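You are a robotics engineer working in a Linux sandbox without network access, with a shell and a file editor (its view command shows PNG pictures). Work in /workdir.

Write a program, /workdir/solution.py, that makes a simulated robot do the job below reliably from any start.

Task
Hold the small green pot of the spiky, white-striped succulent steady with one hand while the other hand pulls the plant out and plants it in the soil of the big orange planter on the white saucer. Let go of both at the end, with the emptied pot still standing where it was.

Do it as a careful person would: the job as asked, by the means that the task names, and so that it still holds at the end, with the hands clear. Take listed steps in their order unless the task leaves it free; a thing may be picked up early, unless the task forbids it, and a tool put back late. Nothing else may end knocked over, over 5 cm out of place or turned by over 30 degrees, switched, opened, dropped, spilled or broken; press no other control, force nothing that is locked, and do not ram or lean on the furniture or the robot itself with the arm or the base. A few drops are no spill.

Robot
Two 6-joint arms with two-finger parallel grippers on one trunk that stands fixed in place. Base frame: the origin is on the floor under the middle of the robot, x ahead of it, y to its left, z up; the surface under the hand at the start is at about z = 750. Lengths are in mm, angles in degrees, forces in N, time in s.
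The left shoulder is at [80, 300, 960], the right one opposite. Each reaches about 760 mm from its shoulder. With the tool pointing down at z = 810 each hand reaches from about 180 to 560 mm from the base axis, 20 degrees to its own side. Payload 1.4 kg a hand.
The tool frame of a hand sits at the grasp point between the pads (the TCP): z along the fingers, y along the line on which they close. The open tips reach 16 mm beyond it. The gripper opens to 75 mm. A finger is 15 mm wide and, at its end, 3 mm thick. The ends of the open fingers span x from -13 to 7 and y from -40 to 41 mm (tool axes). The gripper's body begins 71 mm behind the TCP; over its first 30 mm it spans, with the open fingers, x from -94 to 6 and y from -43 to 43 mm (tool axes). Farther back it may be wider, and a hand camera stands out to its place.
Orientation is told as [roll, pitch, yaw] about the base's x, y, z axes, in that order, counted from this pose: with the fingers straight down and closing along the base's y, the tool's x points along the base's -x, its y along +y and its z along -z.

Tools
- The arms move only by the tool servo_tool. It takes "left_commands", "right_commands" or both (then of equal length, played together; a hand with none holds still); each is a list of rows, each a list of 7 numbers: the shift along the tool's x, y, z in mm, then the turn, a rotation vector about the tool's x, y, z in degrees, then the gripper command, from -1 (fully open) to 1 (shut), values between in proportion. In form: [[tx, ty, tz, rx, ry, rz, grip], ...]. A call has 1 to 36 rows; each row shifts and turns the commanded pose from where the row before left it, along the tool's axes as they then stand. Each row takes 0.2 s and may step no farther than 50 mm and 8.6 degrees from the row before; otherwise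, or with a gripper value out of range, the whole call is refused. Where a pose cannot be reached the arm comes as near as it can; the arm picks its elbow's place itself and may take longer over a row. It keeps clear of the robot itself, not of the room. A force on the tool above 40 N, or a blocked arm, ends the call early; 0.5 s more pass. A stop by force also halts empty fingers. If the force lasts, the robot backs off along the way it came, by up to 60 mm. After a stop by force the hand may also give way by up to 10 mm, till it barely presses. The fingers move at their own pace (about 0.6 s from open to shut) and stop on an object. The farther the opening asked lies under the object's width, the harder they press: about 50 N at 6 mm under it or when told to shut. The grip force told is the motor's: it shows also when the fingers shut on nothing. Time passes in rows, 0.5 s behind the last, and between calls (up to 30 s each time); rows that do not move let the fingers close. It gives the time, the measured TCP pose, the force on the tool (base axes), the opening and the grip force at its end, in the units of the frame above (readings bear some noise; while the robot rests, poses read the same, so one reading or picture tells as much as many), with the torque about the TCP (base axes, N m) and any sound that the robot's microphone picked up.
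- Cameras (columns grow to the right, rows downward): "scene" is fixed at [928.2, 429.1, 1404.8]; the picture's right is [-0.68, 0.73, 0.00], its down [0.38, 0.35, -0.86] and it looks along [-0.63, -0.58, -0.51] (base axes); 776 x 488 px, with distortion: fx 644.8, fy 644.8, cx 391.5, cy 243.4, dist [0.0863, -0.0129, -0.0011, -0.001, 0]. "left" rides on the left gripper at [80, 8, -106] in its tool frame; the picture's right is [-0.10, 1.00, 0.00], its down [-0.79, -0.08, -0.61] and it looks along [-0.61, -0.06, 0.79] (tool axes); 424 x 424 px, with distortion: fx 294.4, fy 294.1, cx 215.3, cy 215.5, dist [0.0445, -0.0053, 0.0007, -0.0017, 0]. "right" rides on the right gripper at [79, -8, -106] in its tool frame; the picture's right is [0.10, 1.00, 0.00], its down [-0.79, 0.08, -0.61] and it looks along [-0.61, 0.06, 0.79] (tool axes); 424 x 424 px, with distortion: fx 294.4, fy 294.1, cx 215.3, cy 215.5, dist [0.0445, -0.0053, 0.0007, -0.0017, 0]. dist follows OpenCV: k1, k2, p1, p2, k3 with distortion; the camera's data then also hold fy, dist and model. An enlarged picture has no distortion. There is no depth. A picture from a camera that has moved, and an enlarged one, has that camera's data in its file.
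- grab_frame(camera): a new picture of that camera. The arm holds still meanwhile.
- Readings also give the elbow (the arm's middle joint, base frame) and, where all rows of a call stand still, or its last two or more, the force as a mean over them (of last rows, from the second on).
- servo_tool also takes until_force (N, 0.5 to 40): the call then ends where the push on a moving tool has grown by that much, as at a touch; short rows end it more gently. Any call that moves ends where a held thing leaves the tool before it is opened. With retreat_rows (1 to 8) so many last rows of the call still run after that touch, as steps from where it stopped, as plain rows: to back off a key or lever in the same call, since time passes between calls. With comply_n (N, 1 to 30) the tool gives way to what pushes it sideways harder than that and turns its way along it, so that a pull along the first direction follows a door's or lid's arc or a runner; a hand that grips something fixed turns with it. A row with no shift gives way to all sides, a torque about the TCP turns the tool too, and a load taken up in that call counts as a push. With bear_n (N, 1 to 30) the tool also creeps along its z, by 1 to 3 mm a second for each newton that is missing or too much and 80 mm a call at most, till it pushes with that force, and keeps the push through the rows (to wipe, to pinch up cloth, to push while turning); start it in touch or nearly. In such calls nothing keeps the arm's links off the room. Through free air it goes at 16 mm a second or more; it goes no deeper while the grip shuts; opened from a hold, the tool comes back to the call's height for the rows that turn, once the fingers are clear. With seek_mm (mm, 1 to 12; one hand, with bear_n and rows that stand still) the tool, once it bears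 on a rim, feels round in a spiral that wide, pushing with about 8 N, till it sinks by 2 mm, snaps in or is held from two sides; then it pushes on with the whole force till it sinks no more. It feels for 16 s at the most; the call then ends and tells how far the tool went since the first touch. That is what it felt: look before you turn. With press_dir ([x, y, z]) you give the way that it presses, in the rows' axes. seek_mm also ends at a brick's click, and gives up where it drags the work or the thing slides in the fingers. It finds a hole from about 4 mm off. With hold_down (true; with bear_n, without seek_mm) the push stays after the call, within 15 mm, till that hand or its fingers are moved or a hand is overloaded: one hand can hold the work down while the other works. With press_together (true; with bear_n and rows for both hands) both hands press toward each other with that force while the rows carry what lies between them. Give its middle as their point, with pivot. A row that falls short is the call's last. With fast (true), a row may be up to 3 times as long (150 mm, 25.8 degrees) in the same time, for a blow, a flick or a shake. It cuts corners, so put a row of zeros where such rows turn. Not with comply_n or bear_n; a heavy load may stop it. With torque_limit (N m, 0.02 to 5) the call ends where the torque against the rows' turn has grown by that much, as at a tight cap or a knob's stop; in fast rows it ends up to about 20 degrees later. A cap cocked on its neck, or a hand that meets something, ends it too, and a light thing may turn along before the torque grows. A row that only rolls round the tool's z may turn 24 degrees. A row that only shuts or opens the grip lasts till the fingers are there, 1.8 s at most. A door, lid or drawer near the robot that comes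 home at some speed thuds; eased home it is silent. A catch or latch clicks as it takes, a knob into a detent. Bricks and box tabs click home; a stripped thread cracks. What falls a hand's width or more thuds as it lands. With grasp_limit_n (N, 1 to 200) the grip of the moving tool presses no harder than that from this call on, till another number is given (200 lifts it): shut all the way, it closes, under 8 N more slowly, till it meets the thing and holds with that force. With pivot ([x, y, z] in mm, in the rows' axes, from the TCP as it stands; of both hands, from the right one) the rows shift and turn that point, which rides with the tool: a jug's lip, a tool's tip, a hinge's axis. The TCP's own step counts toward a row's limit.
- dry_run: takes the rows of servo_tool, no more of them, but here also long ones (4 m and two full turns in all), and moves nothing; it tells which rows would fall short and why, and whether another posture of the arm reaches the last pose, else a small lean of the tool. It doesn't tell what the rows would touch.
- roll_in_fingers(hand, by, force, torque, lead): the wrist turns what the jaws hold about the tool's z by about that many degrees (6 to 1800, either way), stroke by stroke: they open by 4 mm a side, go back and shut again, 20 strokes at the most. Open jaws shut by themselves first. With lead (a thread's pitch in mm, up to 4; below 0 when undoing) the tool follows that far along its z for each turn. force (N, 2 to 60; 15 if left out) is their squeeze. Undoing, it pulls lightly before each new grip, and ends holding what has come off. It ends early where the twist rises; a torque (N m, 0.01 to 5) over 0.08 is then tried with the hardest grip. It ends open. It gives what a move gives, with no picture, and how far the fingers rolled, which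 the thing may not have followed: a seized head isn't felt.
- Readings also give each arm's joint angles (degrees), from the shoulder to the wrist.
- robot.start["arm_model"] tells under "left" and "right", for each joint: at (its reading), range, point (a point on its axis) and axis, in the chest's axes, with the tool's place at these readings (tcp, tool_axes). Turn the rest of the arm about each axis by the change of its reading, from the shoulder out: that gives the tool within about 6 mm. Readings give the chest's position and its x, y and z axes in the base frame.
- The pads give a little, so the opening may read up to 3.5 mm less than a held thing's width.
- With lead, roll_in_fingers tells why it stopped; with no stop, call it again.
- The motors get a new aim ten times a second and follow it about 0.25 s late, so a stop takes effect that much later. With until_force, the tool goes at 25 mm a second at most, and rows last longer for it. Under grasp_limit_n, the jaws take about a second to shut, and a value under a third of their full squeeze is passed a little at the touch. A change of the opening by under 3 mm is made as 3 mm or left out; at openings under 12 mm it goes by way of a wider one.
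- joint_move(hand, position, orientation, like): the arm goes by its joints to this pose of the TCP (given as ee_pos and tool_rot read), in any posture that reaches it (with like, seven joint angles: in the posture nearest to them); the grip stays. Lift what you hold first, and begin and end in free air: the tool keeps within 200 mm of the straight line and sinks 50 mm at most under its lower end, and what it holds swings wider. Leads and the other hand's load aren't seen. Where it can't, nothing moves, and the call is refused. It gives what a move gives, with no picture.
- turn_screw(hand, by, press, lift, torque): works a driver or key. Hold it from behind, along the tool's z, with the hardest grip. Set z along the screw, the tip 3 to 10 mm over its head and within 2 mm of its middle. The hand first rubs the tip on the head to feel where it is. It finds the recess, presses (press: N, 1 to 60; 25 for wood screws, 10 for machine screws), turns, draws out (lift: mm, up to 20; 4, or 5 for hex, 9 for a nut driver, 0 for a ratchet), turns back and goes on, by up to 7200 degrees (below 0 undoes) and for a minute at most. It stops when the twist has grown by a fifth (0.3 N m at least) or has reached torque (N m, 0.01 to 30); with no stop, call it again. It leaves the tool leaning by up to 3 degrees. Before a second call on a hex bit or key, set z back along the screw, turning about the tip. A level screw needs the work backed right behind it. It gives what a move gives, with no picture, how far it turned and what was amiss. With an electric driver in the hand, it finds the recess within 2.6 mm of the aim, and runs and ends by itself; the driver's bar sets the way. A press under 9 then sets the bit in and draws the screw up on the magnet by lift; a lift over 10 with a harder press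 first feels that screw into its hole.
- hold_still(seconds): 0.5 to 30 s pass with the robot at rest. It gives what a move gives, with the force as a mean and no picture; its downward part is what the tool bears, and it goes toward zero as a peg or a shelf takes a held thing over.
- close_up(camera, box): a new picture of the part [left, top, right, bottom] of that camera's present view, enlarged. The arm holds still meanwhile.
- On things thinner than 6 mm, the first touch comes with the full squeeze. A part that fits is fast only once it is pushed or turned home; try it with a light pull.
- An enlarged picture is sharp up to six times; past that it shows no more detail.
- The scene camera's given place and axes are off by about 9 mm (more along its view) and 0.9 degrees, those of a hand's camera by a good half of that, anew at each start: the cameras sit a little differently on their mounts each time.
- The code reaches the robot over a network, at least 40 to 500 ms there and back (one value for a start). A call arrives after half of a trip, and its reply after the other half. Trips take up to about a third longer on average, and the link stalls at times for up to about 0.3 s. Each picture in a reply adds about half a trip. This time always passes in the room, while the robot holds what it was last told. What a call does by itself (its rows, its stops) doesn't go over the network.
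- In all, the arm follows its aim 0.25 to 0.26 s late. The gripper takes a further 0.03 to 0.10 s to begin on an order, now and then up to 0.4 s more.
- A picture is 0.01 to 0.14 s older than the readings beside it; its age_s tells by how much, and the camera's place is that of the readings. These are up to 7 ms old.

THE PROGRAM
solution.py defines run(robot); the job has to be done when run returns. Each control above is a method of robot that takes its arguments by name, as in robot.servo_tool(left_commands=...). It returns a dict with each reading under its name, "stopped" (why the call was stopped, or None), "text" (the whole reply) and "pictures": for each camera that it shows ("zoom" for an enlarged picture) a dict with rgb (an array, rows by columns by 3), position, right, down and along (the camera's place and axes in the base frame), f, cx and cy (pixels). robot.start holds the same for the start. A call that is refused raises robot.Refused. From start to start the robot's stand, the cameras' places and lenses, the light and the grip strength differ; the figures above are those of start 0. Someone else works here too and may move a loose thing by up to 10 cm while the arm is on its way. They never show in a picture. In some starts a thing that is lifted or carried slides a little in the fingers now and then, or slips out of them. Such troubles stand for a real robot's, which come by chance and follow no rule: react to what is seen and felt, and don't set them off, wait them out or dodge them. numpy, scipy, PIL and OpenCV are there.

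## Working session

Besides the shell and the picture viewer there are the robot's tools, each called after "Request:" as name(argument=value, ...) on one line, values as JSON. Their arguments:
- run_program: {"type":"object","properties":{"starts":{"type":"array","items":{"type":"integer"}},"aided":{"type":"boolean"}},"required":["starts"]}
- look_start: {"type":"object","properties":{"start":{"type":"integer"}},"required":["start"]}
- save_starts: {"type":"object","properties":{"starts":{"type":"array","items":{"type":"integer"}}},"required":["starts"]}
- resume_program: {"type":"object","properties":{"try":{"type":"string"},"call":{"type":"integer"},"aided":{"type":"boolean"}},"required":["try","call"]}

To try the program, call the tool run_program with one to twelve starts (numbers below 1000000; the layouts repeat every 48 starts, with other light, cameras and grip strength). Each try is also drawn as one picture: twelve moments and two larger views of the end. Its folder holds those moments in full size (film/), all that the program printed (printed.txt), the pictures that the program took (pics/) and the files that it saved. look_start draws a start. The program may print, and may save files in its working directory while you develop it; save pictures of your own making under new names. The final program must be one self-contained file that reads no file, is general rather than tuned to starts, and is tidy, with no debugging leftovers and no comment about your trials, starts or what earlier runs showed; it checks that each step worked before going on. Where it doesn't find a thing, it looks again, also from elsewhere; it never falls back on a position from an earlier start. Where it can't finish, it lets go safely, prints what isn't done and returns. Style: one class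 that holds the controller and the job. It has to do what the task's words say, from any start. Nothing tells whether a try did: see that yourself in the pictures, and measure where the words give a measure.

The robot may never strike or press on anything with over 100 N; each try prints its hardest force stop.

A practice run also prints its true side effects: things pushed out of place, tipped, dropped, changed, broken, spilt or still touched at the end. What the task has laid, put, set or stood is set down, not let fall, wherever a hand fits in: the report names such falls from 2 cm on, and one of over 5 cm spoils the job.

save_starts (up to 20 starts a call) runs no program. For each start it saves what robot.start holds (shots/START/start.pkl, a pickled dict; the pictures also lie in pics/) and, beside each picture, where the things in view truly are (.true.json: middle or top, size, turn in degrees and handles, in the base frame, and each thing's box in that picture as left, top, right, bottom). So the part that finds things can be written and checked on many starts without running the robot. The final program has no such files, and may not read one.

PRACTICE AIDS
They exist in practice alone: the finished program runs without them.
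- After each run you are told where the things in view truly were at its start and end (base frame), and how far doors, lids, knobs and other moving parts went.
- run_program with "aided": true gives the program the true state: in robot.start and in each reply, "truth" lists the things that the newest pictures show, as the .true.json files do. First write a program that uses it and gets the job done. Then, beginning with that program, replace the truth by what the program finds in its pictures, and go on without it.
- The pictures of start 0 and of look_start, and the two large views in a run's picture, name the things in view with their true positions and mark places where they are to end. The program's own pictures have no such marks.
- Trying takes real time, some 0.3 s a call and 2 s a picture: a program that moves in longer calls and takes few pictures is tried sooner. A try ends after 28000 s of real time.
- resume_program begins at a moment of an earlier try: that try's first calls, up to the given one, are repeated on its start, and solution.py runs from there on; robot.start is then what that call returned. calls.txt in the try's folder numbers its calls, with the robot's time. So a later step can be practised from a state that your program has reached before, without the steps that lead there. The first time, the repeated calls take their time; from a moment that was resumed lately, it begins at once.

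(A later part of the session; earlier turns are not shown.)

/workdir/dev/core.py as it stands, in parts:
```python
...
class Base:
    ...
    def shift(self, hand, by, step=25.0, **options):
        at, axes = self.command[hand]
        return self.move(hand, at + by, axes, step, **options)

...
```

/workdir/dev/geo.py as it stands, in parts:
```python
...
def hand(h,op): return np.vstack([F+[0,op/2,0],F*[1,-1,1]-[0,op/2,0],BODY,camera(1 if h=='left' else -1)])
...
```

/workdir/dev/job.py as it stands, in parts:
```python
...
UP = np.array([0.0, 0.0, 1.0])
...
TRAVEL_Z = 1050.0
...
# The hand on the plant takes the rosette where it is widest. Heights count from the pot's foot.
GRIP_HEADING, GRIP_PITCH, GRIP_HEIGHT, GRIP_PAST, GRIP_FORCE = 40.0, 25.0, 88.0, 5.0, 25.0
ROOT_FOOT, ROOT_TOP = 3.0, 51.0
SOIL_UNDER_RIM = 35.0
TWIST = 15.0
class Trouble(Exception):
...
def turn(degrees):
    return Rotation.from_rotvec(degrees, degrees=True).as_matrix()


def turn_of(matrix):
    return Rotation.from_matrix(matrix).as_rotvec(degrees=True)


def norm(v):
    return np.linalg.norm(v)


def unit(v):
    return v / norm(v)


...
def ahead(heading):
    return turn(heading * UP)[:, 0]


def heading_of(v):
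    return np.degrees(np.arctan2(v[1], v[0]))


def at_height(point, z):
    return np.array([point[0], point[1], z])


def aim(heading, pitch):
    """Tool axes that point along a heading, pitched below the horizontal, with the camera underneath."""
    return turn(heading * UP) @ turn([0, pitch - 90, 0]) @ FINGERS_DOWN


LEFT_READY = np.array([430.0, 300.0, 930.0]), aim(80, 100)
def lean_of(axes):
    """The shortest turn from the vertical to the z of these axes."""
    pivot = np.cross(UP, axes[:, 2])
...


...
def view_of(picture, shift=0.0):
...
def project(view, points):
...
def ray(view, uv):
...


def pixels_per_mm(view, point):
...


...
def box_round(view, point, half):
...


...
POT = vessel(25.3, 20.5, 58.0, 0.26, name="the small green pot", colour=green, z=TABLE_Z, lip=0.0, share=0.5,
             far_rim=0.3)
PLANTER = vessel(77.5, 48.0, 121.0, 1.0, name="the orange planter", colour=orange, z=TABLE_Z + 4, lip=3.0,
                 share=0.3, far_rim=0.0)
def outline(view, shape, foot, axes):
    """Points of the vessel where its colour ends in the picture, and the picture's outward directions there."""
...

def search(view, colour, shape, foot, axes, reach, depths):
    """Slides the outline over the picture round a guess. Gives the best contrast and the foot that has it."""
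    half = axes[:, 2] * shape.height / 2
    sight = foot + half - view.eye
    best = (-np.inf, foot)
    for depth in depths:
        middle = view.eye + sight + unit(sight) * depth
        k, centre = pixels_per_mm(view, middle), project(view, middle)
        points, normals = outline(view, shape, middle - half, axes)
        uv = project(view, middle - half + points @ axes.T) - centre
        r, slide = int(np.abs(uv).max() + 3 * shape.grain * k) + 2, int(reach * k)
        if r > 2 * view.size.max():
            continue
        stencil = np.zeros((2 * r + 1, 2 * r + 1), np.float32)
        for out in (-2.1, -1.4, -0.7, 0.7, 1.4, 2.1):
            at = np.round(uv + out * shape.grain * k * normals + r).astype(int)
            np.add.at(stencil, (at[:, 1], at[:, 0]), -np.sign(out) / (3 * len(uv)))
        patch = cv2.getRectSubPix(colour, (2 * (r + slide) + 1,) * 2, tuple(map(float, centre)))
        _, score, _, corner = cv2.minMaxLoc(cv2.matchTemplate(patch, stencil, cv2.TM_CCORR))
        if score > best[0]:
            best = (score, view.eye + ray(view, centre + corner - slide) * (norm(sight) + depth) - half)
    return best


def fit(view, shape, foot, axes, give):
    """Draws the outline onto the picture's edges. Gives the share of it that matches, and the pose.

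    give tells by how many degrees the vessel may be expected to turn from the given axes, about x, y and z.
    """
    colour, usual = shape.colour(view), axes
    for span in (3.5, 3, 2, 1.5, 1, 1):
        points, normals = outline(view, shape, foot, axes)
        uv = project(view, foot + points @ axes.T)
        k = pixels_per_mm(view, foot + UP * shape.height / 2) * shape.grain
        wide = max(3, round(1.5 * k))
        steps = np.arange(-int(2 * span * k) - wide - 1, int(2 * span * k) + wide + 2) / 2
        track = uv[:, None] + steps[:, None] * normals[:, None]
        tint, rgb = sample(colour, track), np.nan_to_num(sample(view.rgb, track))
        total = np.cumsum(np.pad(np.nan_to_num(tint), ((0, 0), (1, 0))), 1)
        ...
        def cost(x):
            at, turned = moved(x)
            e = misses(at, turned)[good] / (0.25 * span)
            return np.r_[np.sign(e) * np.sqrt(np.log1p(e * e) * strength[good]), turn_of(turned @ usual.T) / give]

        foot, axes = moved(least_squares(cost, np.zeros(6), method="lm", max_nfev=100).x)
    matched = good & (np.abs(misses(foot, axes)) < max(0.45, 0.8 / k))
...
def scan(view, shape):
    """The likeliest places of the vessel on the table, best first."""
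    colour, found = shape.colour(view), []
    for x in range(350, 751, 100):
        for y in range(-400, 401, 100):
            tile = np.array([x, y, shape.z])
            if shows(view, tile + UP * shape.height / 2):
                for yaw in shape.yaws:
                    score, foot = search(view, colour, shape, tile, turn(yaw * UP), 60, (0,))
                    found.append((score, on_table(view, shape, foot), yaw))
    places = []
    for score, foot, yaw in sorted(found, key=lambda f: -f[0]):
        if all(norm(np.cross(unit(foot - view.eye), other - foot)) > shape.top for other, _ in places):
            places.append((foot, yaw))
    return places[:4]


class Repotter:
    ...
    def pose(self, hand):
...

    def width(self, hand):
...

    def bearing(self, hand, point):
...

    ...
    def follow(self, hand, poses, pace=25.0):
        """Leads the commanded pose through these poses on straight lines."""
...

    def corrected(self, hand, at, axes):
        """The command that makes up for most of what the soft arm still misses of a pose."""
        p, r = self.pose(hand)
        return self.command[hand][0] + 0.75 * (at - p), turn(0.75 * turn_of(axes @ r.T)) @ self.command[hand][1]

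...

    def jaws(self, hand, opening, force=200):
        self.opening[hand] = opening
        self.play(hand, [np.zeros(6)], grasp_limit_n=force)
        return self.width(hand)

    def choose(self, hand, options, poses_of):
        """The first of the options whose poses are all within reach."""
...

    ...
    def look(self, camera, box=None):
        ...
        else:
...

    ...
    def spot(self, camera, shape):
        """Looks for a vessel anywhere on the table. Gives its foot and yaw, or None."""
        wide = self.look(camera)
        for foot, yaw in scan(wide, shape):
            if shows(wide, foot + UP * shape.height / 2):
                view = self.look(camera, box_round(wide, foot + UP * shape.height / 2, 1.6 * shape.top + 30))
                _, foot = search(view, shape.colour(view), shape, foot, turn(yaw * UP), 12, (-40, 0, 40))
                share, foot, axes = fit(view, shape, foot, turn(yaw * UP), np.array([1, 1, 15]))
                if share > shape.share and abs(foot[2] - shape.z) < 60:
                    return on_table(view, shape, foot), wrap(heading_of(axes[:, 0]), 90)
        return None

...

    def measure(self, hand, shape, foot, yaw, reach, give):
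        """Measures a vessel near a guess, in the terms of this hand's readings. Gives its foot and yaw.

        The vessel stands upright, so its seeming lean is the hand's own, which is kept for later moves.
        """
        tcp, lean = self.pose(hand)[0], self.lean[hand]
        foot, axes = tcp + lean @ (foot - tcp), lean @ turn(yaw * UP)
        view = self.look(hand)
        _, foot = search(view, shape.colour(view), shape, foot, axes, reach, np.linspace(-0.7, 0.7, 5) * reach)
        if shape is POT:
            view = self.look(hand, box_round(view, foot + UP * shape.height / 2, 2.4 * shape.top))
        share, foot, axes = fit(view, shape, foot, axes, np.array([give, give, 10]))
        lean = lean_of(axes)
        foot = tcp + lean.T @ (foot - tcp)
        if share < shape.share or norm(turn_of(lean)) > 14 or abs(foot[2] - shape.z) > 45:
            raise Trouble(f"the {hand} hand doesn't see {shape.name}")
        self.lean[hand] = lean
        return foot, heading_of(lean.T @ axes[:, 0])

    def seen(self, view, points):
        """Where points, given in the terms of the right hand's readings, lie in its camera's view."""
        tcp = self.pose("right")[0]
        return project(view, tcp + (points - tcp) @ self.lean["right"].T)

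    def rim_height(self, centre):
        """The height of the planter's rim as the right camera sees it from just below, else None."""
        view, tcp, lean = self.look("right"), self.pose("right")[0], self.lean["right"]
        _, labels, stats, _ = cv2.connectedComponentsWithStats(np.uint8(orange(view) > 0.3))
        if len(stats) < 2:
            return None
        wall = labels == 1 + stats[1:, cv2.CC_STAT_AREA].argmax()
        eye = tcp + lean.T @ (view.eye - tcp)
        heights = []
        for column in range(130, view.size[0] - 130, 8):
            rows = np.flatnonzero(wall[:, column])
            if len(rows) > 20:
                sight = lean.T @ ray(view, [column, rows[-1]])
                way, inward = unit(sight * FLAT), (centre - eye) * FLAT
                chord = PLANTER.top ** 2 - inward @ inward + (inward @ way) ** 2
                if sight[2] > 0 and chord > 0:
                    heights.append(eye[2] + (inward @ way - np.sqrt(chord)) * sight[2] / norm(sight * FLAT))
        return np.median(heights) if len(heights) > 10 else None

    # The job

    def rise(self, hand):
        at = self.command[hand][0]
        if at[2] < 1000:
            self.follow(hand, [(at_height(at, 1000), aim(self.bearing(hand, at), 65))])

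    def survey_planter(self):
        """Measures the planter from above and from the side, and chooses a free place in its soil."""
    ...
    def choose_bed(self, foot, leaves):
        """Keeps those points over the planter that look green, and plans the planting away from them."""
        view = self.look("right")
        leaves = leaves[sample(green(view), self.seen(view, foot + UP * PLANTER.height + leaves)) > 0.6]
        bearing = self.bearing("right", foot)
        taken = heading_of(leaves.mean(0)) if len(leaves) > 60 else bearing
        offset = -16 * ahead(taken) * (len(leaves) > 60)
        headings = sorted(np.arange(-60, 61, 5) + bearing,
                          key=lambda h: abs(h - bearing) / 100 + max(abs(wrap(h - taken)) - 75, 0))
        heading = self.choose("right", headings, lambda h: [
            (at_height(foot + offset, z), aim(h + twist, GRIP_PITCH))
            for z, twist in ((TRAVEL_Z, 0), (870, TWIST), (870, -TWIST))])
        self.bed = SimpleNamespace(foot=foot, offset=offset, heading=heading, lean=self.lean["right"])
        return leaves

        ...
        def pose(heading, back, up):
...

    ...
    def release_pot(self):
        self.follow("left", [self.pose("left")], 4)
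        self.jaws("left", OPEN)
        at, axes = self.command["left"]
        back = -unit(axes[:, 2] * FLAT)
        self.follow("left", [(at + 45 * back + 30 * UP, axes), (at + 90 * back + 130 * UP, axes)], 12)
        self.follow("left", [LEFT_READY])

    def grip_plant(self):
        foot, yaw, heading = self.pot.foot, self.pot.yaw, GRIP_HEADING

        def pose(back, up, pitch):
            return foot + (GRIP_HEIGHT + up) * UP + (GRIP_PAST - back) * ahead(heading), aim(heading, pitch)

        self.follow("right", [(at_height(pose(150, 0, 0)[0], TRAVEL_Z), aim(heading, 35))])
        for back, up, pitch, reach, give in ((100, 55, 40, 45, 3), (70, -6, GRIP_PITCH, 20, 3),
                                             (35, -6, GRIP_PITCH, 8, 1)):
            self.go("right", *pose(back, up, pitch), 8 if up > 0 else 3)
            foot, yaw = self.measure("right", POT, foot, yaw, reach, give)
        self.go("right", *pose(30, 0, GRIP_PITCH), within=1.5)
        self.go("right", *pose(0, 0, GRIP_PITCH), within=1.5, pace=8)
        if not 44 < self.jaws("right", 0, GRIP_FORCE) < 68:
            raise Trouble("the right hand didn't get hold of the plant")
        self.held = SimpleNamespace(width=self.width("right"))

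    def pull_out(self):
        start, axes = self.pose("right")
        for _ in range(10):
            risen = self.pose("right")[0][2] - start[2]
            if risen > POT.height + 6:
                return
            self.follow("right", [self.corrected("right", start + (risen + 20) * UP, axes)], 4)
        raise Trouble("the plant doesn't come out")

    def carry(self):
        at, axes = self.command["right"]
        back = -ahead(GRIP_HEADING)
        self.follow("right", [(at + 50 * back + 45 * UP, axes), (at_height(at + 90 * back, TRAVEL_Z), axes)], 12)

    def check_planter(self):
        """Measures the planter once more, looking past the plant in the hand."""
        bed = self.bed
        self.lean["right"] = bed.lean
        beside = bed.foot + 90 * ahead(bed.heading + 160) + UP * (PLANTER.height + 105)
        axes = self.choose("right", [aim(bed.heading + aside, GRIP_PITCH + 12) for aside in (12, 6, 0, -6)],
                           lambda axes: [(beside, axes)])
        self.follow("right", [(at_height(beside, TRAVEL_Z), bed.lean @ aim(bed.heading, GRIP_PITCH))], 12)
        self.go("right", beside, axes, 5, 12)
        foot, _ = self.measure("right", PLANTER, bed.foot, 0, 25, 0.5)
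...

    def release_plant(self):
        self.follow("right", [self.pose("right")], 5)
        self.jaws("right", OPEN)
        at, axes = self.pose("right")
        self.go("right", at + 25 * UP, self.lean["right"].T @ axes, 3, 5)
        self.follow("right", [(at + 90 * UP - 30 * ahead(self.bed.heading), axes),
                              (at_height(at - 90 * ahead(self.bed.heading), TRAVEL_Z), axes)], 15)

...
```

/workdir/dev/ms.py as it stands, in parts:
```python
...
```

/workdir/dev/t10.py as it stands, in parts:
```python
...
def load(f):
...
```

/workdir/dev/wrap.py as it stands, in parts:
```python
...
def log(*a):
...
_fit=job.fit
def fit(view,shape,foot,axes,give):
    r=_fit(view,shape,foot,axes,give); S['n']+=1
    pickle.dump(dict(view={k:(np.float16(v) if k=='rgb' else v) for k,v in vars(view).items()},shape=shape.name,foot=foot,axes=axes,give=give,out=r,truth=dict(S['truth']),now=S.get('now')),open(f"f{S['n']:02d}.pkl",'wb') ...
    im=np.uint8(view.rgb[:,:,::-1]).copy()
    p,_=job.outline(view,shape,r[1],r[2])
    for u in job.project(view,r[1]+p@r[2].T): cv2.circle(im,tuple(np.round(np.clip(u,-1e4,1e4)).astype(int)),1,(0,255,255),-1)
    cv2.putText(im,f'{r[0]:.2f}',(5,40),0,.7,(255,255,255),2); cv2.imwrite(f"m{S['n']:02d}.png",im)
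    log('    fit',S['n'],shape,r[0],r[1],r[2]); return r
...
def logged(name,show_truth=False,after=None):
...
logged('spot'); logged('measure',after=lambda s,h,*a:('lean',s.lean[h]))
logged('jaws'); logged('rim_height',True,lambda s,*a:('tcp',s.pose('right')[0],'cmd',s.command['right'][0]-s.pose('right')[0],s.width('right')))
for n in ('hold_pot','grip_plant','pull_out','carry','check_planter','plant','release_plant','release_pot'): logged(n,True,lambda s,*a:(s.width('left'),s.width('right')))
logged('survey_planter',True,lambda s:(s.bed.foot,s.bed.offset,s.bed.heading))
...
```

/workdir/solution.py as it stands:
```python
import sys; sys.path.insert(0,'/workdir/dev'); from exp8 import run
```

View /workdir/dev/a.png

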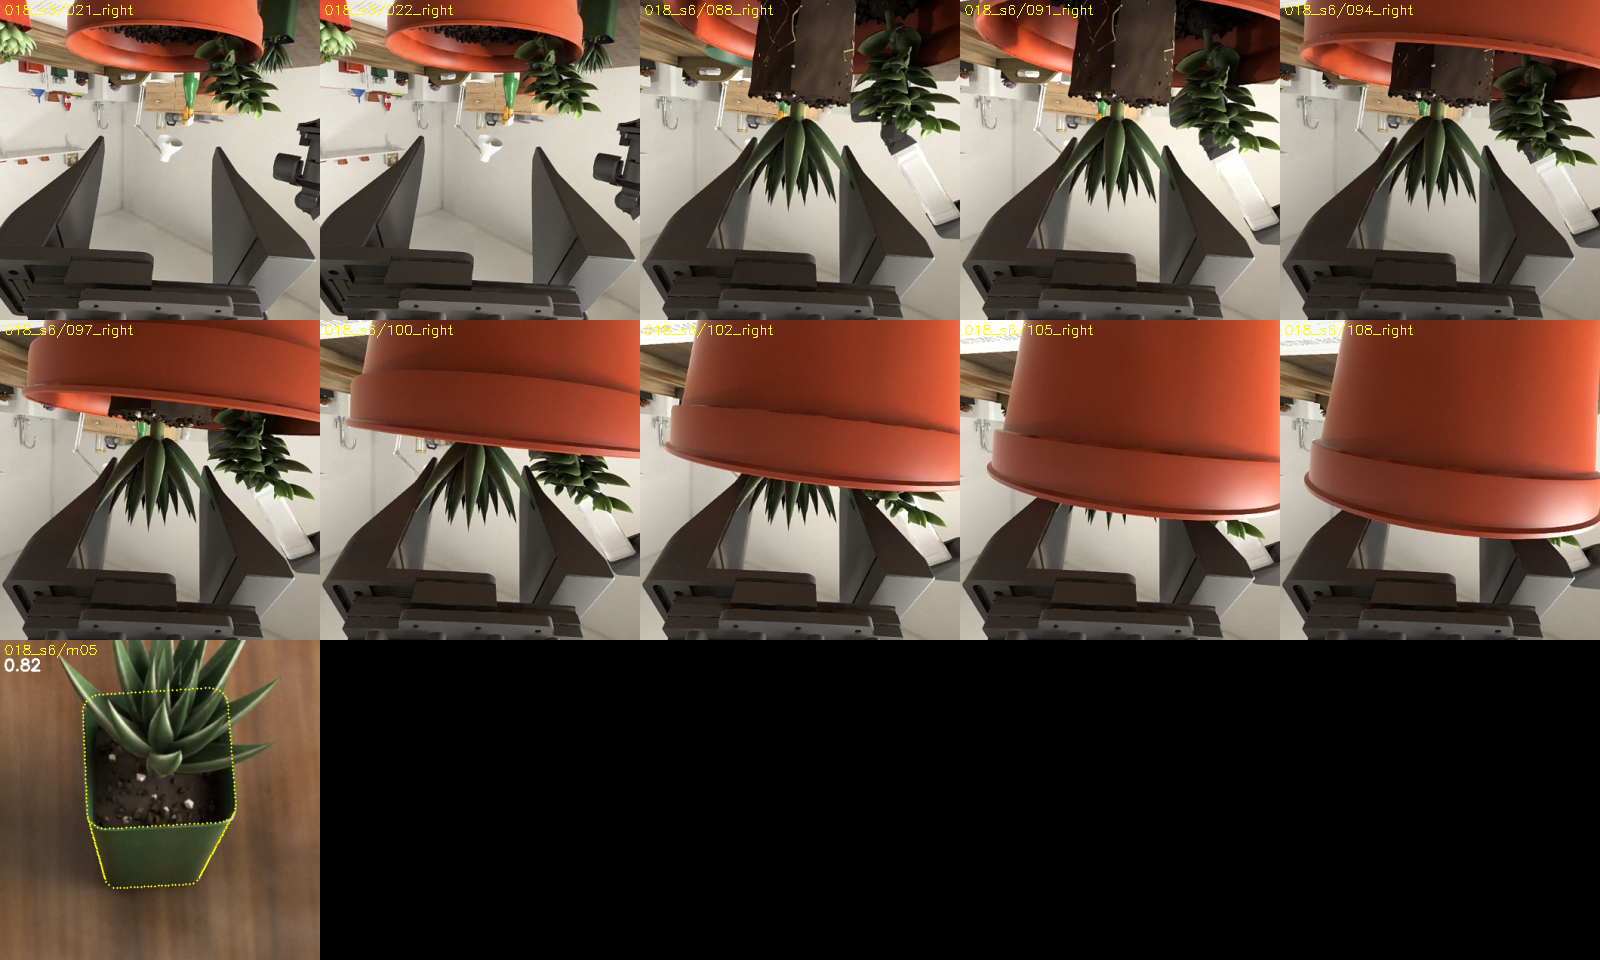

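```bash
cd /workdir/dev; python - <<'E'
s=open('job.py').read()
s=s.replace('''def fit(view, shape, foot, axes, give):
    """Draws the outline onto the picture's edges. Gives the share of it that matches, and the pose.

    give tells by how many degrees the vessel may be expected to turn from the given axes, about x, y and z.
    """
    colour, usual = shape.colour(view), axes
''','''def fit(view, shape, foot, axes, give, slack=100.0):
    """Draws the outline onto the picture's edges. Gives the share of it that matches, and the pose.

    give tells by how many degrees the vessel may be expected to turn about x, y and z, slack how far to shift.
    """
    colour, first_foot, first_axes = shape.colour(view), foot, axes
''')
s=s.replace('''            return np.r_[np.sign(e) * np.sqrt(np.log1p(e * e) * strength[good]), turn_of(turned @ usual.T) / give]
''','''            return np.r_[np.sign(e) * np.sqrt(np.log1p(e * e) * strength[good]),
                         turn_of(turned @ first_axes.T) / give, (at - first_foot) / slack]
''')
open('job.py','w').write(s)
w=open('wrap.py').read()
w=w.replace("def fit(view,shape,foot,axes,give):\n    r=_fit(view,shape,foot,axes,give)","def fit(view,shape,foot,axes,give,*a):\n    r=_fit(view,shape,foot,axes,give,*a)")
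open('wrap.py','w').write(w)
E
cat > t12.py <<'E'
import pickle,numpy as np,job,cv2,glob,json,re,sys
from job import *
np.set_printoptions(precision=1,suppress=True,linewidth=200)
ims=[]
for run in ('018_start1','018_start6','018_start8'):
    n,st=pickle.load(open(f'../runs/{run}/state_check_planter.pkl','rb')); bed=st['bed']
    L=[l for l in open(f'../runs/{run}/log.txt') if 'rim_height' in l]
    fs=sorted(glob.glob(f'../runs/{run}/pics/*_right.json'))[-len(L):]
    foot=bed.foot.copy(); print(run,foot,bed.offset)
    for l,f in zip(L,fs):
        pic=json.load(open(f)); pic['rgb']=cv2.imread(f[:-4]+'png')[:,:,::-1]
        tcp=np.array(re.search(r'tcp \[([^]]*)\]',l).group(1).split(),float)
        v0=view_of(pic); cam=np.array([[0.10,1,0],[-.79,.08,-.61],[-.61,.06,.79]]).T; R=v0.axes@cam.T
        v=view_of(pic,R@st['mount']['right'])
        g=tcp+bed.lean@(foot-tcp)
        sh,ft,ax=fit(v,PLANTER,g,bed.lean,np.array([.3,.3,10]),float(sys.argv[1]))
        ft2=tcp+lean_of(ax).T@(ft-tcp)
        T=lambda k:np.array(re.search(k+r' \[([^]]*)\]',l).group(1).split(','),float)
        pred=tcp-5*ahead(bed.heading)-ft2
        print('  ',round(sh,2),ft2,'rim',round(ft2[2]+121,1),l.split()[4][:6],'pred off',pred[:2],'true',(T('plant')-T('planter'))[:2])
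        if sh>0.25: foot=ft2
        im=np.uint8(v.rgb[:,:,::-1]).copy(); p,_=outline(v,PLANTER,ft,ax)
        for u in project(v,ft+p@ax.T): cv2.circle(im,tuple(np.round(np.clip(u,-1e4,1e4)).astype(int)),2,(0,255,255),-1)
        ims.append(cv2.resize(im[:330],(200,156),interpolation=cv2.INTER_AREA))
while len(ims)%8: ims.append(0*ims[0])
cv2.imwrite('a.png',np.vstack([np.hstack(ims[i:i+8]) for i in range(0,len(ims),8)]))
E
python t12.py 3
```

```text
018_start1 [613.7 -93.2 758.4] [ 10.  -12.5  -0. ]
   0.23 [616.  -94.4 757.3] rim 878.3 None pred off [  8.2 -11.1] true [ 11. -17.]
   0.24 [618.  -95.9 756.2] rim 877.2 None pred off [ 4.6 -7.3] true [  9. -12.]
   0.33 [614.8 -98.2 755.7] rim 876.7 None pred off [ 8.  -5.8] true [  8. -13.]
   0.43 [ 613.  -100.   755.3] rim 876.3 None pred off [12.1 -3.5] true [ 11. -14.]
   0.39 [ 610.4 -100.2  754.8] rim 875.8 None pred off [15.3 -3.1] true [ 13. -14.]
   0.36 [611.2 -99.2 752.7] rim 873.7 874.25 pred off [12.5 -4.4] true [ 13. -17.]
   0.4 [613.6 -96.6 752.5] rim 873.5 874.49 pred off [12.6 -7.3] true [ 14. -17.]
   0.44 [616.5 -95.8 752.9] rim 873.9 874.38 pred off [ 9.5 -9.7] true [ 14. -19.]
   0.43 [618.8 -94.8 753.3] rim 874.3 874.24 pred off [  6.5 -10.5] true [ 14. -19.]
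018_start6 [ 505.3 -201.4  767. ] [ 11.1 -11.5  -0. ]
   0.27 [ 509.8 -200.1  761.4] rim 882.4 None pred off [  6.2 -13.3] true [  3. -23.]
   0.35 [ 511.1 -201.2  760.4] rim 881.4 None pred off [  6.3 -10.2] true [  4. -19.]
   0.5 [ 511.8 -201.   759.7] rim 880.7 None pred off [  4.9 -12.1] true [  3. -21.]
   0.51 [ 512.3 -200.7  759.5] rim 880.5 None pred off [  5.6 -11.8] true [  5. -20.]
   0.44 [ 510.2 -198.2  758.7] rim 879.7 879.29 pred off [  8.9 -14.8] true [  6. -21.]
   0.4 [ 511.5 -197.9  758.8] rim 879.8 878.42 pred off [  6.5 -15.5] true [  5. -21.]
   0.51 [ 517.4 -193.6  760. ] rim 881.0 877.31 pred off [  1.2 -20.1] true [  6. -21.]
   0.49 [ 517.5 -194.6  760.4] rim 881.4 876.58 pred off [  0.3 -18.5] true [  5. -20.]
018_start8 [516.4 -96.1 760.4] [ 10.8 -11.8  -0. ]
   0.26 [514.5 -95.3 760.4] rim 881.4 None pred off [ 11.9 -13.2] true [ 14. -23.]
   0.38 [515.2 -97.1 760.3] rim 881.3 None pred off [10.6 -8.9] true [ 13. -18.]
   0.36 [515.8 -97.1 760.4] rim 881.4 None pred off [ 13.1 -10.6] true [ 16. -19.]
   0.35 [514.2 -94.9 760.5] rim 881.5 881.29 pred off [ 15.2 -12.8] true [ 17. -20.]
   0.43 [514.8 -95.2 760.7] rim 881.7 881.34 pred off [ 13.7 -12.2] true [ 16. -19.]
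   0.43 [514.  -95.6 760.2] rim 881.2 881.16 pred off [ 14.8 -12.4] true [ 17. -19.]
   0.39 [512.6 -96.4 759.5] rim 880.5 880.75 pred off [ 15.6 -12.2] true [ 16. -19.]
```

```bash
cd /workdir; grep '  fit [34]' runs/018_start*/log.txt runs/016_start1/log.txt | cut -c1-140;  grep ' r ' runs/018_start1/moves.txt | sed -n '3,9p' | cut -d'|' -f1 | sed -E 's/  +/ /g'; python dev/ms.py 4 '018_start*/m04.png'
```

```text
runs/018_start1/log.txt:[14 #15]     fit 3 planter 0.66 [613.4 -90.7 751.7] R[ 1.5  0.7 -0.3]
runs/018_start1/log.txt:[18 #20]     fit 4 planter 0.56 [ 607.2 -109.3  757.3] R[-0.7  1.2 -0.9]
runs/018_start3/log.txt:[14 #15]     fit 3 planter 0.59 [ 624.1 -138.2  759.5] R[ 3.1 -1.4  3.5]
runs/018_start3/log.txt:[19 #19]     fit 4 planter 0.73 [ 617.5 -136.9  766.7] R[ 3.6 -0.6  2. ]
runs/018_start6/log.txt:[12 #15]     fit 3 planter 0.58 [ 518.1 -186.6  755.5] R[ 2.6 -0.5 -0.7]
runs/018_start6/log.txt:[17 #19]     fit 4 planter 0.66 [ 522.7 -198.   760.6] R[-0.2 -2.6  1.3]
runs/018_start8/log.txt:[16 #15]     fit 3 planter 0.62 [521.1 -90.  756.9] R[ 1.4 -1.5  0.2]
runs/018_start8/log.txt:[21 #19]     fit 4 planter 0.76 [521.2 -93.5 762.7] R[ 0.8 -1.4 -1.9]
runs/016_start1/log.txt:[17 #18]     fit 3 planter 0.50 [611.5 -98.6 745.6] R[-2.1  5.2  1.8]
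runs/016_start1/log.txt:[19 #21]     fit 4 pot 0.81 [613.  136.8 749.2] R[-0.7 -0.4  0.3]
[11 #13] r 5 p [ 394.7 -303.2 999.9] c-p [ 2.2 -0.2 0.1] rot [ 0.1 -0.7 0.3] F [2.1 0.1 0.6] q [-0.4 0.9 0. 99.9 54.9 90.3 0.3] w 75.0 
[14 #14] r 11 p [ 547.4 -170.8 1002.7] c-p [ 2.5 3.4 -2.7] rot [0.1 0.2 0.6] F [-12. -2.8 -6.1] q [ 12.7 38.8 0. 49.3 64.2 77.8 -22.4] w 75.0 
[16 #17] r 7 p [ 549.2 -138.5 984.6] c-p [-1.9 1.2 4.9] rot [ 0.2 -0.7 0. ] F [7.3 1.2 0.2] q [ 13.8 14.4 0. 109.5 -7.3 74.7 -5.5] w 75.0 
[18 #18] r 3 p [ 548.5 -138.9 956.9] c-p [-1.2 1.6 -7.4] rot [-0.1 0.4 0.1] F [-1.6 -1.4 3.1] q [ 13.8 16.5 0. 114.6 -15.6 74.7 -5.5] w 75.0 
[18 #19] r 1 p [ 547.6 -138.5 950.3] c-p [-1.3 2.4 -6.4] rot [-0.1 0.5 0.1] F [ 1.2 -0.5 2.1] q [ 13.9 17. 0. 115.4 -16.8 74.8 -5.5] w 75.0 
[21 #22] r 5 p [ 513.7 -157.8 1047. ] c-p [-1.1 0.5 3. ] rot [-0.2 -0.1 0.1] F [-1.4 -0.2 -2.9] q [ 14. 11.4 0. 88.3 31.4 77.7 -10.2] w 75.0 
[46 #41] r 9 p [ 511.7 51.7 1053.1] c-p [-0.7 2.4 -3.1] rot [-0.4 0.2 -0. ] F [-8.6 -9.1 -5.6] q [37.4 29.5 0. 66. 29.2 87.8 -1.4] w 75.0 
```

View /workdir/dev/a.png

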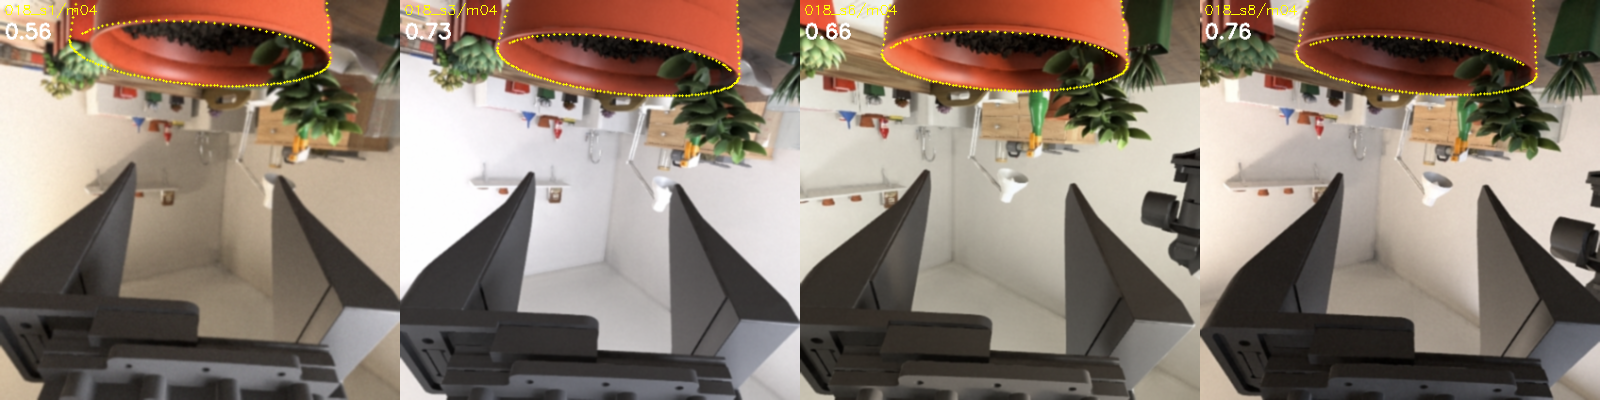

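```bash
cd /workdir/dev; python - <<'E'
s=open('job.py').read()
def rep(a,b,cnt=1):
    global s
    assert s.count(a)>=1,a
    s=s.replace(a,b)
def between(a,b,new):
    global s
    i,j=s.index(a),s.index(b); assert i<j; s=s[:i]+new+s[j:]
between('def search(view','def fit(view','''def search(view, colour, shape, foot, axes, reach, depth=0.0):
    """Slides the outline over the picture round a guess, set back by depth. Gives the best contrast and its foot."""
    half = axes[:, 2] * shape.height / 2
    sight = foot + half - view.eye
    middle = view.eye + sight + unit(sight) * depth
    k, centre = pixels_per_mm(view, middle), project(view, middle)
    points, normals = outline(view, shape, middle - half, axes)
    uv = project(view, middle - half + points @ axes.T) - centre
    r, slide = int(np.abs(uv).max() + 3 * shape.grain * k) + 2, int(reach * k)
    if r > 2 * view.size.max():
        return 0.0, foot
    stencil = np.zeros((2 * r + 1, 2 * r + 1), np.float32)
    for out in (-2.1, -1.4, -0.7, 0.7, 1.4, 2.1):
        at = np.round(uv + out * shape.grain * k * normals + r).astype(int)
        np.add.at(stencil, (at[:, 1], at[:, 0]), -np.sign(out) / (3 * len(uv)))
    patch = cv2.getRectSubPix(colour, (2 * (r + slide) + 1,) * 2, tuple(map(float, centre)))
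    _, score, _, corner = cv2.minMaxLoc(cv2.matchTemplate(patch, stencil, cv2.TM_CCORR))
    return score, view.eye + ray(view, centre + corner - slide) * (norm(sight) + depth) - half


def guesses(view, shape, foot, axes, reach):
    """Where the outline sits best in the picture at each of five distances, best first."""
    colour = shape.colour(view)
    found = [search(view, colour, shape, foot, axes, reach, depth) for depth in np.linspace(-0.7, 0.7, 5) * reach]
    return [foot for _, foot in sorted(found, key=lambda f: -f[0])]


''')
rep("turn(yaw * UP), 60, (0,))","turn(yaw * UP), 60)")
rep('''                _, foot = search(view, shape.colour(view), shape, foot, turn(yaw * UP), 12, (-40, 0, 40))
''','''                foot = guesses(view, shape, foot, turn(yaw * UP), 40)[0]
''')
between('    def measure(self','    def seen(self','''    def measure(self, hand, shape, foot, yaw, reach, give, slack=100.0, share=None):
        """Measures a vessel near a guess, in the terms of this hand's readings. Gives its foot and yaw.

        The vessel stands upright, so its seeming lean is the hand's own, which is kept for later moves.
        """
        tcp, lean = self.pose(hand)[0], self.lean[hand]
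        foot, axes = tcp + lean @ (foot - tcp), lean @ turn(yaw * UP)
        view = self.look(hand)
        feet = guesses(view, shape, foot, axes, reach)[:3] if reach else []
        if shape is POT:
            view = self.look(hand, box_round(view, feet[0] + UP * shape.height / 2, 2.4 * shape.top))
        matched, foot, axes = max((fit(view, shape, f, axes, np.array([give, give, 10]), slack)
                                   for f in feet + [foot]), key=lambda result: result[0])
        lean = lean_of(axes)
        foot = tcp + lean.T @ (foot - tcp)
        if matched < (share or shape.share) or norm(turn_of(lean)) > 14 or abs(foot[2] - shape.z) > 45:
            raise Trouble(f"the {hand} hand doesn't see {shape.name}")
        self.lean[hand] = lean
        return foot, heading_of(lean.T @ axes[:, 0])

''')
between('    def rim_height(self','    # The job','')
between('    def corrected(self','    def jaws(self','''    def miss(self, hand, at):
        """What the hand lacks of a place. A little along the arm is let pass: it costs the elbow a wide swing."""
        miss, outward = at - self.pose(hand)[0], ahead(self.bearing(hand, at))
        return miss - outward * np.clip(miss @ outward, -2, 2)

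    def corrected(self, hand, at, axes):
        """The command that makes up for most of what the soft arm still misses of a pose."""
        swing = turn(0.6 * turn_of(axes @ self.pose(hand)[1].T))
        return self.command[hand][0] + 0.75 * self.miss(hand, at), swing @ self.command[hand][1]

    def go(self, hand, at, upright_axes, within=3.0, pace=20.0):
        """Brings the hand to a pose in free air and corrects it till the readings agree."""
        axes = self.lean[hand] @ upright_axes
        self.follow(hand, [(at, axes)], pace)
        for _ in range(8):
            if norm(self.miss(hand, at)) < within and norm(turn_of(axes @ self.pose(hand)[1].T)) < 1 + within / 4:
                return
            better = self.corrected(hand, at, axes)
            if norm(better[0] - at) > 25:
                break
            self.follow(hand, [better], 10)
        if norm(self.miss(hand, at)) > within + 7:
            raise Trouble(f"the {hand} hand is held back")

''')
rep('''        self.follow("left", [(at + 45 * back + 30 * UP, axes), (at + 90 * back + 130 * UP, axes)], 12)
        self.follow("left", [LEFT_READY])
''','''        self.follow("left", [(at + 45 * back + 30 * UP, axes), LEFT_READY], 12)
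''')
between('    def grip_plant(self','    def release_plant(self','''    def grip_plant(self):
        foot, yaw, heading = self.pot.foot, self.pot.yaw, GRIP_HEADING

        def pose(back, up, pitch):
            return foot + (GRIP_HEIGHT + up) * UP + (GRIP_PAST - back) * ahead(heading), aim(heading, pitch)

        self.follow("right", [(at_height(pose(150, 0, 0)[0], TRAVEL_Z), aim(heading, 35))])
        self.go("right", *pose(100, 55, 40), 8)
        foot, yaw = self.measure("right", POT, foot, yaw, 45, 3)
        pitch = self.choose("right", GRIP_PITCHES, lambda pitch: [pose(0, 90, pitch)])
        for back, reach, give in ((70, 20, 3), (35, 8, 1)):
            self.go("right", *pose(back, -3, pitch))
            foot, yaw = self.measure("right", POT, foot, yaw, reach, give)
        self.go("right", *pose(0, 0, pitch), within=2, pace=8)
        if not 44 < self.jaws("right", 0, GRIP_FORCE) < 68:
            raise Trouble("the right hand didn't get hold of the plant")
        offset = self.pose("right")[0] - foot
        self.held = SimpleNamespace(pitch=pitch, height=offset[2], past=offset @ ahead(heading))

    def pull_out(self):
        start, axes = self.pose("right")
        for _ in range(12):
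            risen = self.pose("right")[0][2] - start[2]
            if risen > POT.height + 4:
                return
            goal = start + min(risen + 20, POT.height + 14) * UP
            self.follow("right", [self.corrected("right", goal, axes)], 4)
        raise Trouble("the plant doesn't come out")

    def carry(self):
        at, axes = self.command["right"]
        back = -ahead(GRIP_HEADING)
        self.follow("right", [(at + 50 * back + 45 * UP, axes), (at_height(at + 90 * back, TRAVEL_Z), axes)], 12)

    def check_planter(self):
        """Measures the planter once more, looking past the plant in the hand."""
        bed = self.bed
        self.lean["right"] = bed.lean
        beside = bed.foot + 90 * ahead(bed.heading + 160) + UP * (PLANTER.height + 110)
        axes = self.choose("right", [aim(bed.heading + aside, 37) for aside in (12, 6, 0, -6)],
                           lambda axes: [(beside, axes)])
        self.follow("right", [(at_height(beside, TRAVEL_Z), bed.lean @ aim(bed.heading, self.held.pitch))], 12)
        self.go("right", beside, axes, 5, 12)
        foot, _ = self.measure("right", PLANTER, bed.foot, 0, 25, 0.3, 10, 0.2)
        self.lean["right"] = bed.lean
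        if norm(foot - bed.foot) > 15:
            bed.foot = foot

    def plant(self):
        bed, held, foot = self.bed, self.held, self.bed.foot
        upright = aim(bed.heading, held.pitch)

        def place(depth):
            """Where the hand is when the root ball reaches so far into the soil."""
            return (foot + bed.offset + held.past * ahead(bed.heading)
                    + (PLANTER.height - SOIL_UNDER_RIM - depth + held.height - ROOT_FOOT) * UP)

        self.go("right", place(-SOIL_UNDER_RIM - 25), upright, 4, 10)
        self.go("right", place(-8), upright, 3, 10)
        rounds = 0
        for _ in range(16):
            z = self.pose("right")[0][2]
            if z > place(25)[2]:
                foot, _ = self.measure("right", PLANTER, bed.foot, 0, 0, 0.2, 3, 0.15)
            missing = z - place(PLANT_DEPTH)[2]
            rounds += missing < 3
            if rounds > 2:
                return
            at, axes = self.corrected("right", at_height(place(0), z), bed.lean @ upright)
            high, low = at[2], max(at[2] - np.clip(missing, 0, 12), z - 25)
            self.follow("right", [(at_height(at, height), turn(twist * UP) @ axes) for height, twist in zip(
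                np.linspace(high, low, 5)[[1, 2, 3, 4, 4]], (TWIST, -TWIST, TWIST, -TWIST, 0))])
        raise Trouble("the root ball doesn't go all the way into the soil")

''')
rep("GRIP_HEADING, GRIP_PITCH, GRIP_HEIGHT, GRIP_PAST, GRIP_FORCE = 40.0, 25.0, 88.0, 5.0, 25.0","GRIP_HEADING, GRIP_HEIGHT, GRIP_PAST, GRIP_FORCE = 40.0, 88.0, 5.0, 25.0\nGRIP_PITCHES = (25, 22, 19, 16)\nGRIP_PITCH = 25")
rep("ROOT_FOOT, ROOT_TOP = 3.0, 51.0","ROOT_FOOT, PLANT_DEPTH = 3.0, 52.0")
rep("offset = -16 * ahead(taken)","offset = -14 * ahead(taken)")
open('job.py','w').write(s)
w=open('wrap.py').read()
w=w.replace("""; logged('rim_height',True,lambda s,*a:('tcp',s.pose('right')[0],'cmd',s.command['right'][0]-s.pose('right')[0],s.width('right')))""","")
w=w.replace("lambda s,*a:(s.width('left'),s.width('right')))","lambda s,*a:(s.width('left'),s.width('right'),*(vars(s.held).values() if s.held else ())))")
open('wrap.py','w').write(w)
E
cat > lg.sh <<'E'
#!/bin/bash
for d in "$@"; do echo "== $d"; grep -v -e '  fit ' -e 'jaws' -e 'find_fingers.*True' /workdir/runs/$d/log.txt | sed -E 's/ -> None//; s/, / /g; s/  +/ /g; s/\[ /[/g; s/ 0\. \]/]/' | awk '!/ (start|end|release_plant) /{sub(/ \| jade.*/,"")} {print}' | cut -c1-230; done
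E
cd ..; echo "import sys; sys.path.insert(0,'/workdir/dev'); from wrap import run" > solution.py; python -c "import solution"
```

```text
(no output)
```

Request:
run_program(starts=[1,10,12], aided=true)

```text
start 1: the program ran to its end; ended at 157 s after 99 calls; force stops 0; side effects: none; picture: runs/020_start1/film.png
truly, at the start (base frame, mm): zebra haworthia nursery pot middle [610.0, 150.0, 779.0], turned -90.0 degrees; zebra haworthia middle [610.0, 148.0, 806.0], turned -90.0 degrees; terracotta-coloured planter middle [615.0, -99.0, 815.0], turned -90.0 degrees; jade crassula middle [572.0, -51.0, 841.0], turned -90.0 degrees; white saucer middle [610.0, -100.0, 761.0], turned -90.0 degrees; metal scoop middle [795.0, 350.0, 771.0], turned 82.0 degrees
truly, at the end (base frame, mm): zebra haworthia nursery pot middle [614.0, 147.0, 779.0], turned -87.0 degrees; zebra haworthia middle [626.0, -112.0, 851.0], turned -75.0 degrees; jade crassula middle [569.0, -48.0, 841.0], turned -92.0 degrees; terracotta-coloured planter middle [611.0, -97.0, 815.0], turned -90.0 degrees; white saucer middle [610.0, -100.0, 761.0], turned -90.0 degrees; metal scoop middle [795.0, 350.0, 771.0], turned 82.0 degrees; green echeveria middle [905.0, -131.0, 801.0], turned -89.0 degrees; dusty empty nursery pot middle [834.0, -358.0, 773.0], turned -82.0 degrees; green echeveria nursery pot middle [909.0, -129.0, 779.0], turned -89.0 degrees
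truly, parts that move: plant mister trigger turns from 0 (shut) to 20 (open) degrees: -0 at the start, -0 to -0 on the way, -0 at the end

start 10: the program ran to its end; ended at 87 s after 58 calls; force stops 0; side effects: pot spare is still touched; haworthia was dropped, not set down; picture: runs/020_start10/film.png
truly, at the start (base frame, mm): zebra haworthia nursery pot middle [510.0, 100.0, 779.0], turned -90.0 degrees; zebra haworthia middle [510.0, 98.0, 806.0], turned -90.0 degrees; terracotta-coloured planter middle [515.0, -149.0, 815.0], turned -90.0 degrees; jade crassula middle [472.0, -101.0, 841.0], turned -90.0 degrees; white saucer middle [510.0, -150.0, 761.0], turned -90.0 degrees; metal scoop middle [695.0, 300.0, 771.0], turned 82.0 degrees; spoon middle [772.0, 300.0, 759.0], turned -84.0 degrees; green echeveria middle [805.0, -181.0, 801.0], turned -89.0 degrees; green echeveria nursery pot middle [809.0, -179.0, 779.0], turned -89.0 degrees; watering jug middle [735.0, 585.0, 822.0], turned 110.0 degrees
truly, at the end (base frame, mm): zebra haworthia nursery pot middle [512.0, 95.0, 779.0], turned -91.0 degrees; zebra haworthia middle [389.0, 27.0, 769.0], turned -173.0 degrees; jade crassula middle [472.0, -102.0, 841.0], turned -90.0 degrees; metal scoop middle [695.0, 300.0, 771.0], turned 82.0 degrees; terracotta-coloured planter middle [515.0, -150.0, 815.0], turned -90.0 degrees; potting mix tub middle [775.0, 85.0, 785.0], turned -90.0 degrees; white saucer middle [510.0, -151.0, 761.0], turned -90.0 degrees; spoon middle [772.0, 300.0, 759.0], turned -84.0 degrees; gravel cup middle [865.0, 230.0, 793.0], turned -90.0 degrees; green echeveria middle [805.0, -181.0, 801.0], turned -89.0 degrees
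truly, parts that move: plant mister trigger turns from 0 (shut) to 20 (open) degrees: -0 at the start, -0 to -0 on the way, -0 at the end
Not done: the right hand stopped in row 7 (right hand): the held thing left the tool; the commanded pose is now the measured one

start 12: the program ran to its end; ended at 147 s after 86 calls; force stops 0; side effects: none; picture: runs/020_start12/film.png
truly, at the start (base frame, mm): zebra haworthia nursery pot middle [510.0, 50.0, 779.0], turned -90.0 degrees; zebra haworthia middle [510.0, 48.0, 806.0], turned -90.0 degrees; terracotta-coloured planter middle [515.0, -199.0, 815.0], turned -90.0 degrees; jade crassula middle [472.0, -151.0, 841.0], turned -90.0 degrees; white saucer middle [510.0, -200.0, 761.0], turned -90.0 degrees; metal scoop middle [695.0, 250.0, 771.0], turned 82.0 degrees; dusty empty nursery pot middle [734.0, -458.0, 773.0], turned -82.0 degrees; spoon middle [772.0, 250.0, 759.0], turned -84.0 degrees; watering jug middle [735.0, 535.0, 822.0], turned 110.0 degrees; green echeveria middle [805.0, -231.0, 801.0], turned -89.0 degrees; green echeveria nursery pot middle [809.0, -229.0, 779.0], turned -89.0 degrees
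truly, at the end (base frame, mm): zebra haworthia nursery pot middle [511.0, 46.0, 779.0], turned -89.0 degrees; zebra haworthia middle [533.0, -208.0, 853.0], turned -66.0 degrees; jade crassula middle [472.0, -151.0, 841.0], turned -91.0 degrees; terracotta-coloured planter middle [515.0, -200.0, 815.0], turned -90.0 degrees; white saucer middle [510.0, -200.0, 761.0], turned -90.0 degrees; metal scoop middle [695.0, 250.0, 771.0], turned 82.0 degrees; spoon middle [772.0, 250.0, 759.0], turned -84.0 degrees; watering jug middle [735.0, 535.0, 822.0], turned 110.0 degrees; green echeveria middle [805.0, -231.0, 801.0], turned -89.0 degrees; dusty empty nursery pot middle [734.0, -458.0, 773.0], turned -82.0 degrees; green echeveria nursery pot middle [809.0, -229.0, 779.0], turned -89.0 degrees; plant mister trigger middle [865.0, 311.0, 930.0], turned to -0.0 degrees (shut 0.0, open 20.0)
truly, parts that move: plant mister trigger turns from 0 (shut) to 20 (open) degrees: -0 at the start, -0 to -0 on the way, -0 at the end
```

```bash
cd /workdir; dev/lg.sh 020_start10 | tail -n 12; grep ' r ' runs/020_start10/moves.txt | tail -n 14 | cut -d'|' -f1,2,3 | sed -E 's/ F \[[^]]*\]//; s/ q \[[^]]*\]//; s/  +/ /g'
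```

```text
right_ft_torque: [-0.04 0.04 0.06]
right_gripper_width: 19.3
right_grip_force: 0.1
right_joint angles: [40.3 24.8 0.0 99.8 -9.3 88.4 3.8]
right_elbow: [159.9 -215.1 1199.9]
right joints allow a turn about the tool's z of: [110.0 -120.0]
chest position: [0.0 0.1 960.0]
chest axes: [[1.0 0.0 0.0] [0.0 1.0 0.0] [0.0 0.0 1.0]]
heard: thud
stopped in row 7 (right hand): the held thing left the tool; the commanded pose is now the measured one
[87 #58] carry RAISED Trouble('the right hand stopped in row 7 (right hand): the held thing left the tool; the commanded pose is now the measured one') pot [512 95 779] y-91 t0 z750 | plant [389 27 769] y-173 t86 z734
[87 #58] end pot [512 95 779] y-91 t0 z750 | plant [389 27 769] y-173 t86 z734 | jade [472 -102 841] y-90 t0 z757 | planter [515 -150 815] y-90 t0 z754
[61 #41] r 4 p [471.5 57.9 834.7] c-p [ 0.8 -2.4 -6. ] rot [-0.2 -0.1 -0.4] w 74.8 | pot [512, 97, 779] y-91 t0 z750 | plant [511, 95, 806] y-91 t0 z753 
[62 #42] r 1 p [472.2 57. 830. ] c-p [ 1.2 -2.8 -5.8] rot [-0.3 -0.2 -0.5] w 74.8 | pot [512, 97, 779] y-91 t0 z750 | plant [511, 95, 806] y-91 t0 z753 
[65 #45] r 2 p [497.1 79.4 834.3] c-p [ 0.6 -0.3 -5.2] rot [-0.5 0.4 0. ] w 74.8 | pot [512, 97, 779] y-91 t0 z750 | plant [511, 95, 806] y-91 t0 z753 
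[67 #46] r 1 p [496.5 78.8 829. ] c-p [ 1.6 -0.1 -3.8] rot [-0.4 0.3 0.1] w 74.8 | pot [512, 97, 779] y-91 t0 z750 | plant [511, 95, 806] y-91 t0 z753 
[70 #49] r 5 p [523.7 103.3 838.2] c-p [ 0.1 0.3 -5.4] rot [-0.4 0.5 0. ] w 74.8 | pot [512, 97, 779] y-91 t0 z750 | plant [512, 95, 806] y-92 t0 z753 
[71 #50] r 1 p [523.5 103.3 833.3] c-p [ 0.2 0.5 -4.5] rot [-0.2 0.3 0. ] w 74.8 | pot [512, 97, 779] y-91 t0 z750 | plant [512, 95, 806] y-92 t0 z753 
[73 #51] r 1 p [523.6 103.8 833.8] c-p [ 0.1 -0. -5. ] rot [-0.3 0.3 -0.1] w 56.1 | pot [513, 97, 779] y-90 t0 z750 | plant [513, 92, 807] y-90 t3 z752 
[75 #52] r 4 p [522.5 103.7 834.5] c-p [1.2 0.1 9.3] rot [ 0. -0.1 -0.3] w 56.1 | pot [512, 96, 779] y-91 t0 z750 | plant [513, 92, 807] y-90 t3 z752 
[77 #53] r 4 p [521.4 101.5 844.1] c-p [ 2.7 1.9 14.7] rot [ 0.8 -1. -0.2] w 56.1 | pot [512, 95, 779] y-91 t0 z750 | plant [511, 90, 817] y-90 t3 z762 
[78 #54] r 4 p [520.4 101. 856.1] c-p [ 4.2 3.1 17.7] rot [ 1.3 -1.6 -0.3] w 56.1 | pot [512, 95, 779] y-91 t0 z750 | plant [511, 90, 829] y-90 t3 z774 
[80 #55] r 4 p [521.4 101.1 868.9] c-p [ 4.4 4.1 19.9] rot [ 1.5 -1.9 -0.1] w 56.1 | pot [512, 95, 779] y-91 t0 z750 | plant [511, 90, 842] y-91 t3 z787 
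[82 #56] r 4 p [522.1 103.1 885.1] c-p [ 4.3 3.2 18.7] rot [ 1.3 -1.7 -0.2] w 55.9 | pot [512, 95, 779] y-91 t0 z750 | plant [513, 91, 858] y-91 t3 z803 
[83 #57] r 4 p [522.8 102.6 899.8] c-p [ 3.8 3.4 19. ] rot [ 1.4 -1.7 -0.1] w 55.9 | pot [512, 95, 779] y-91 t0 z750 | plant [514, 92, 872] y-91 t3 z817 
[87 #58] r 14 p [486.2 70.6 967.2] c-p [0. 0. 0.] rot [0. 0. 0.] w 19.3 | pot [512, 95, 779] y-91 t0 z750 | plant [389, 27, 769] y-173 t86 z734 
```

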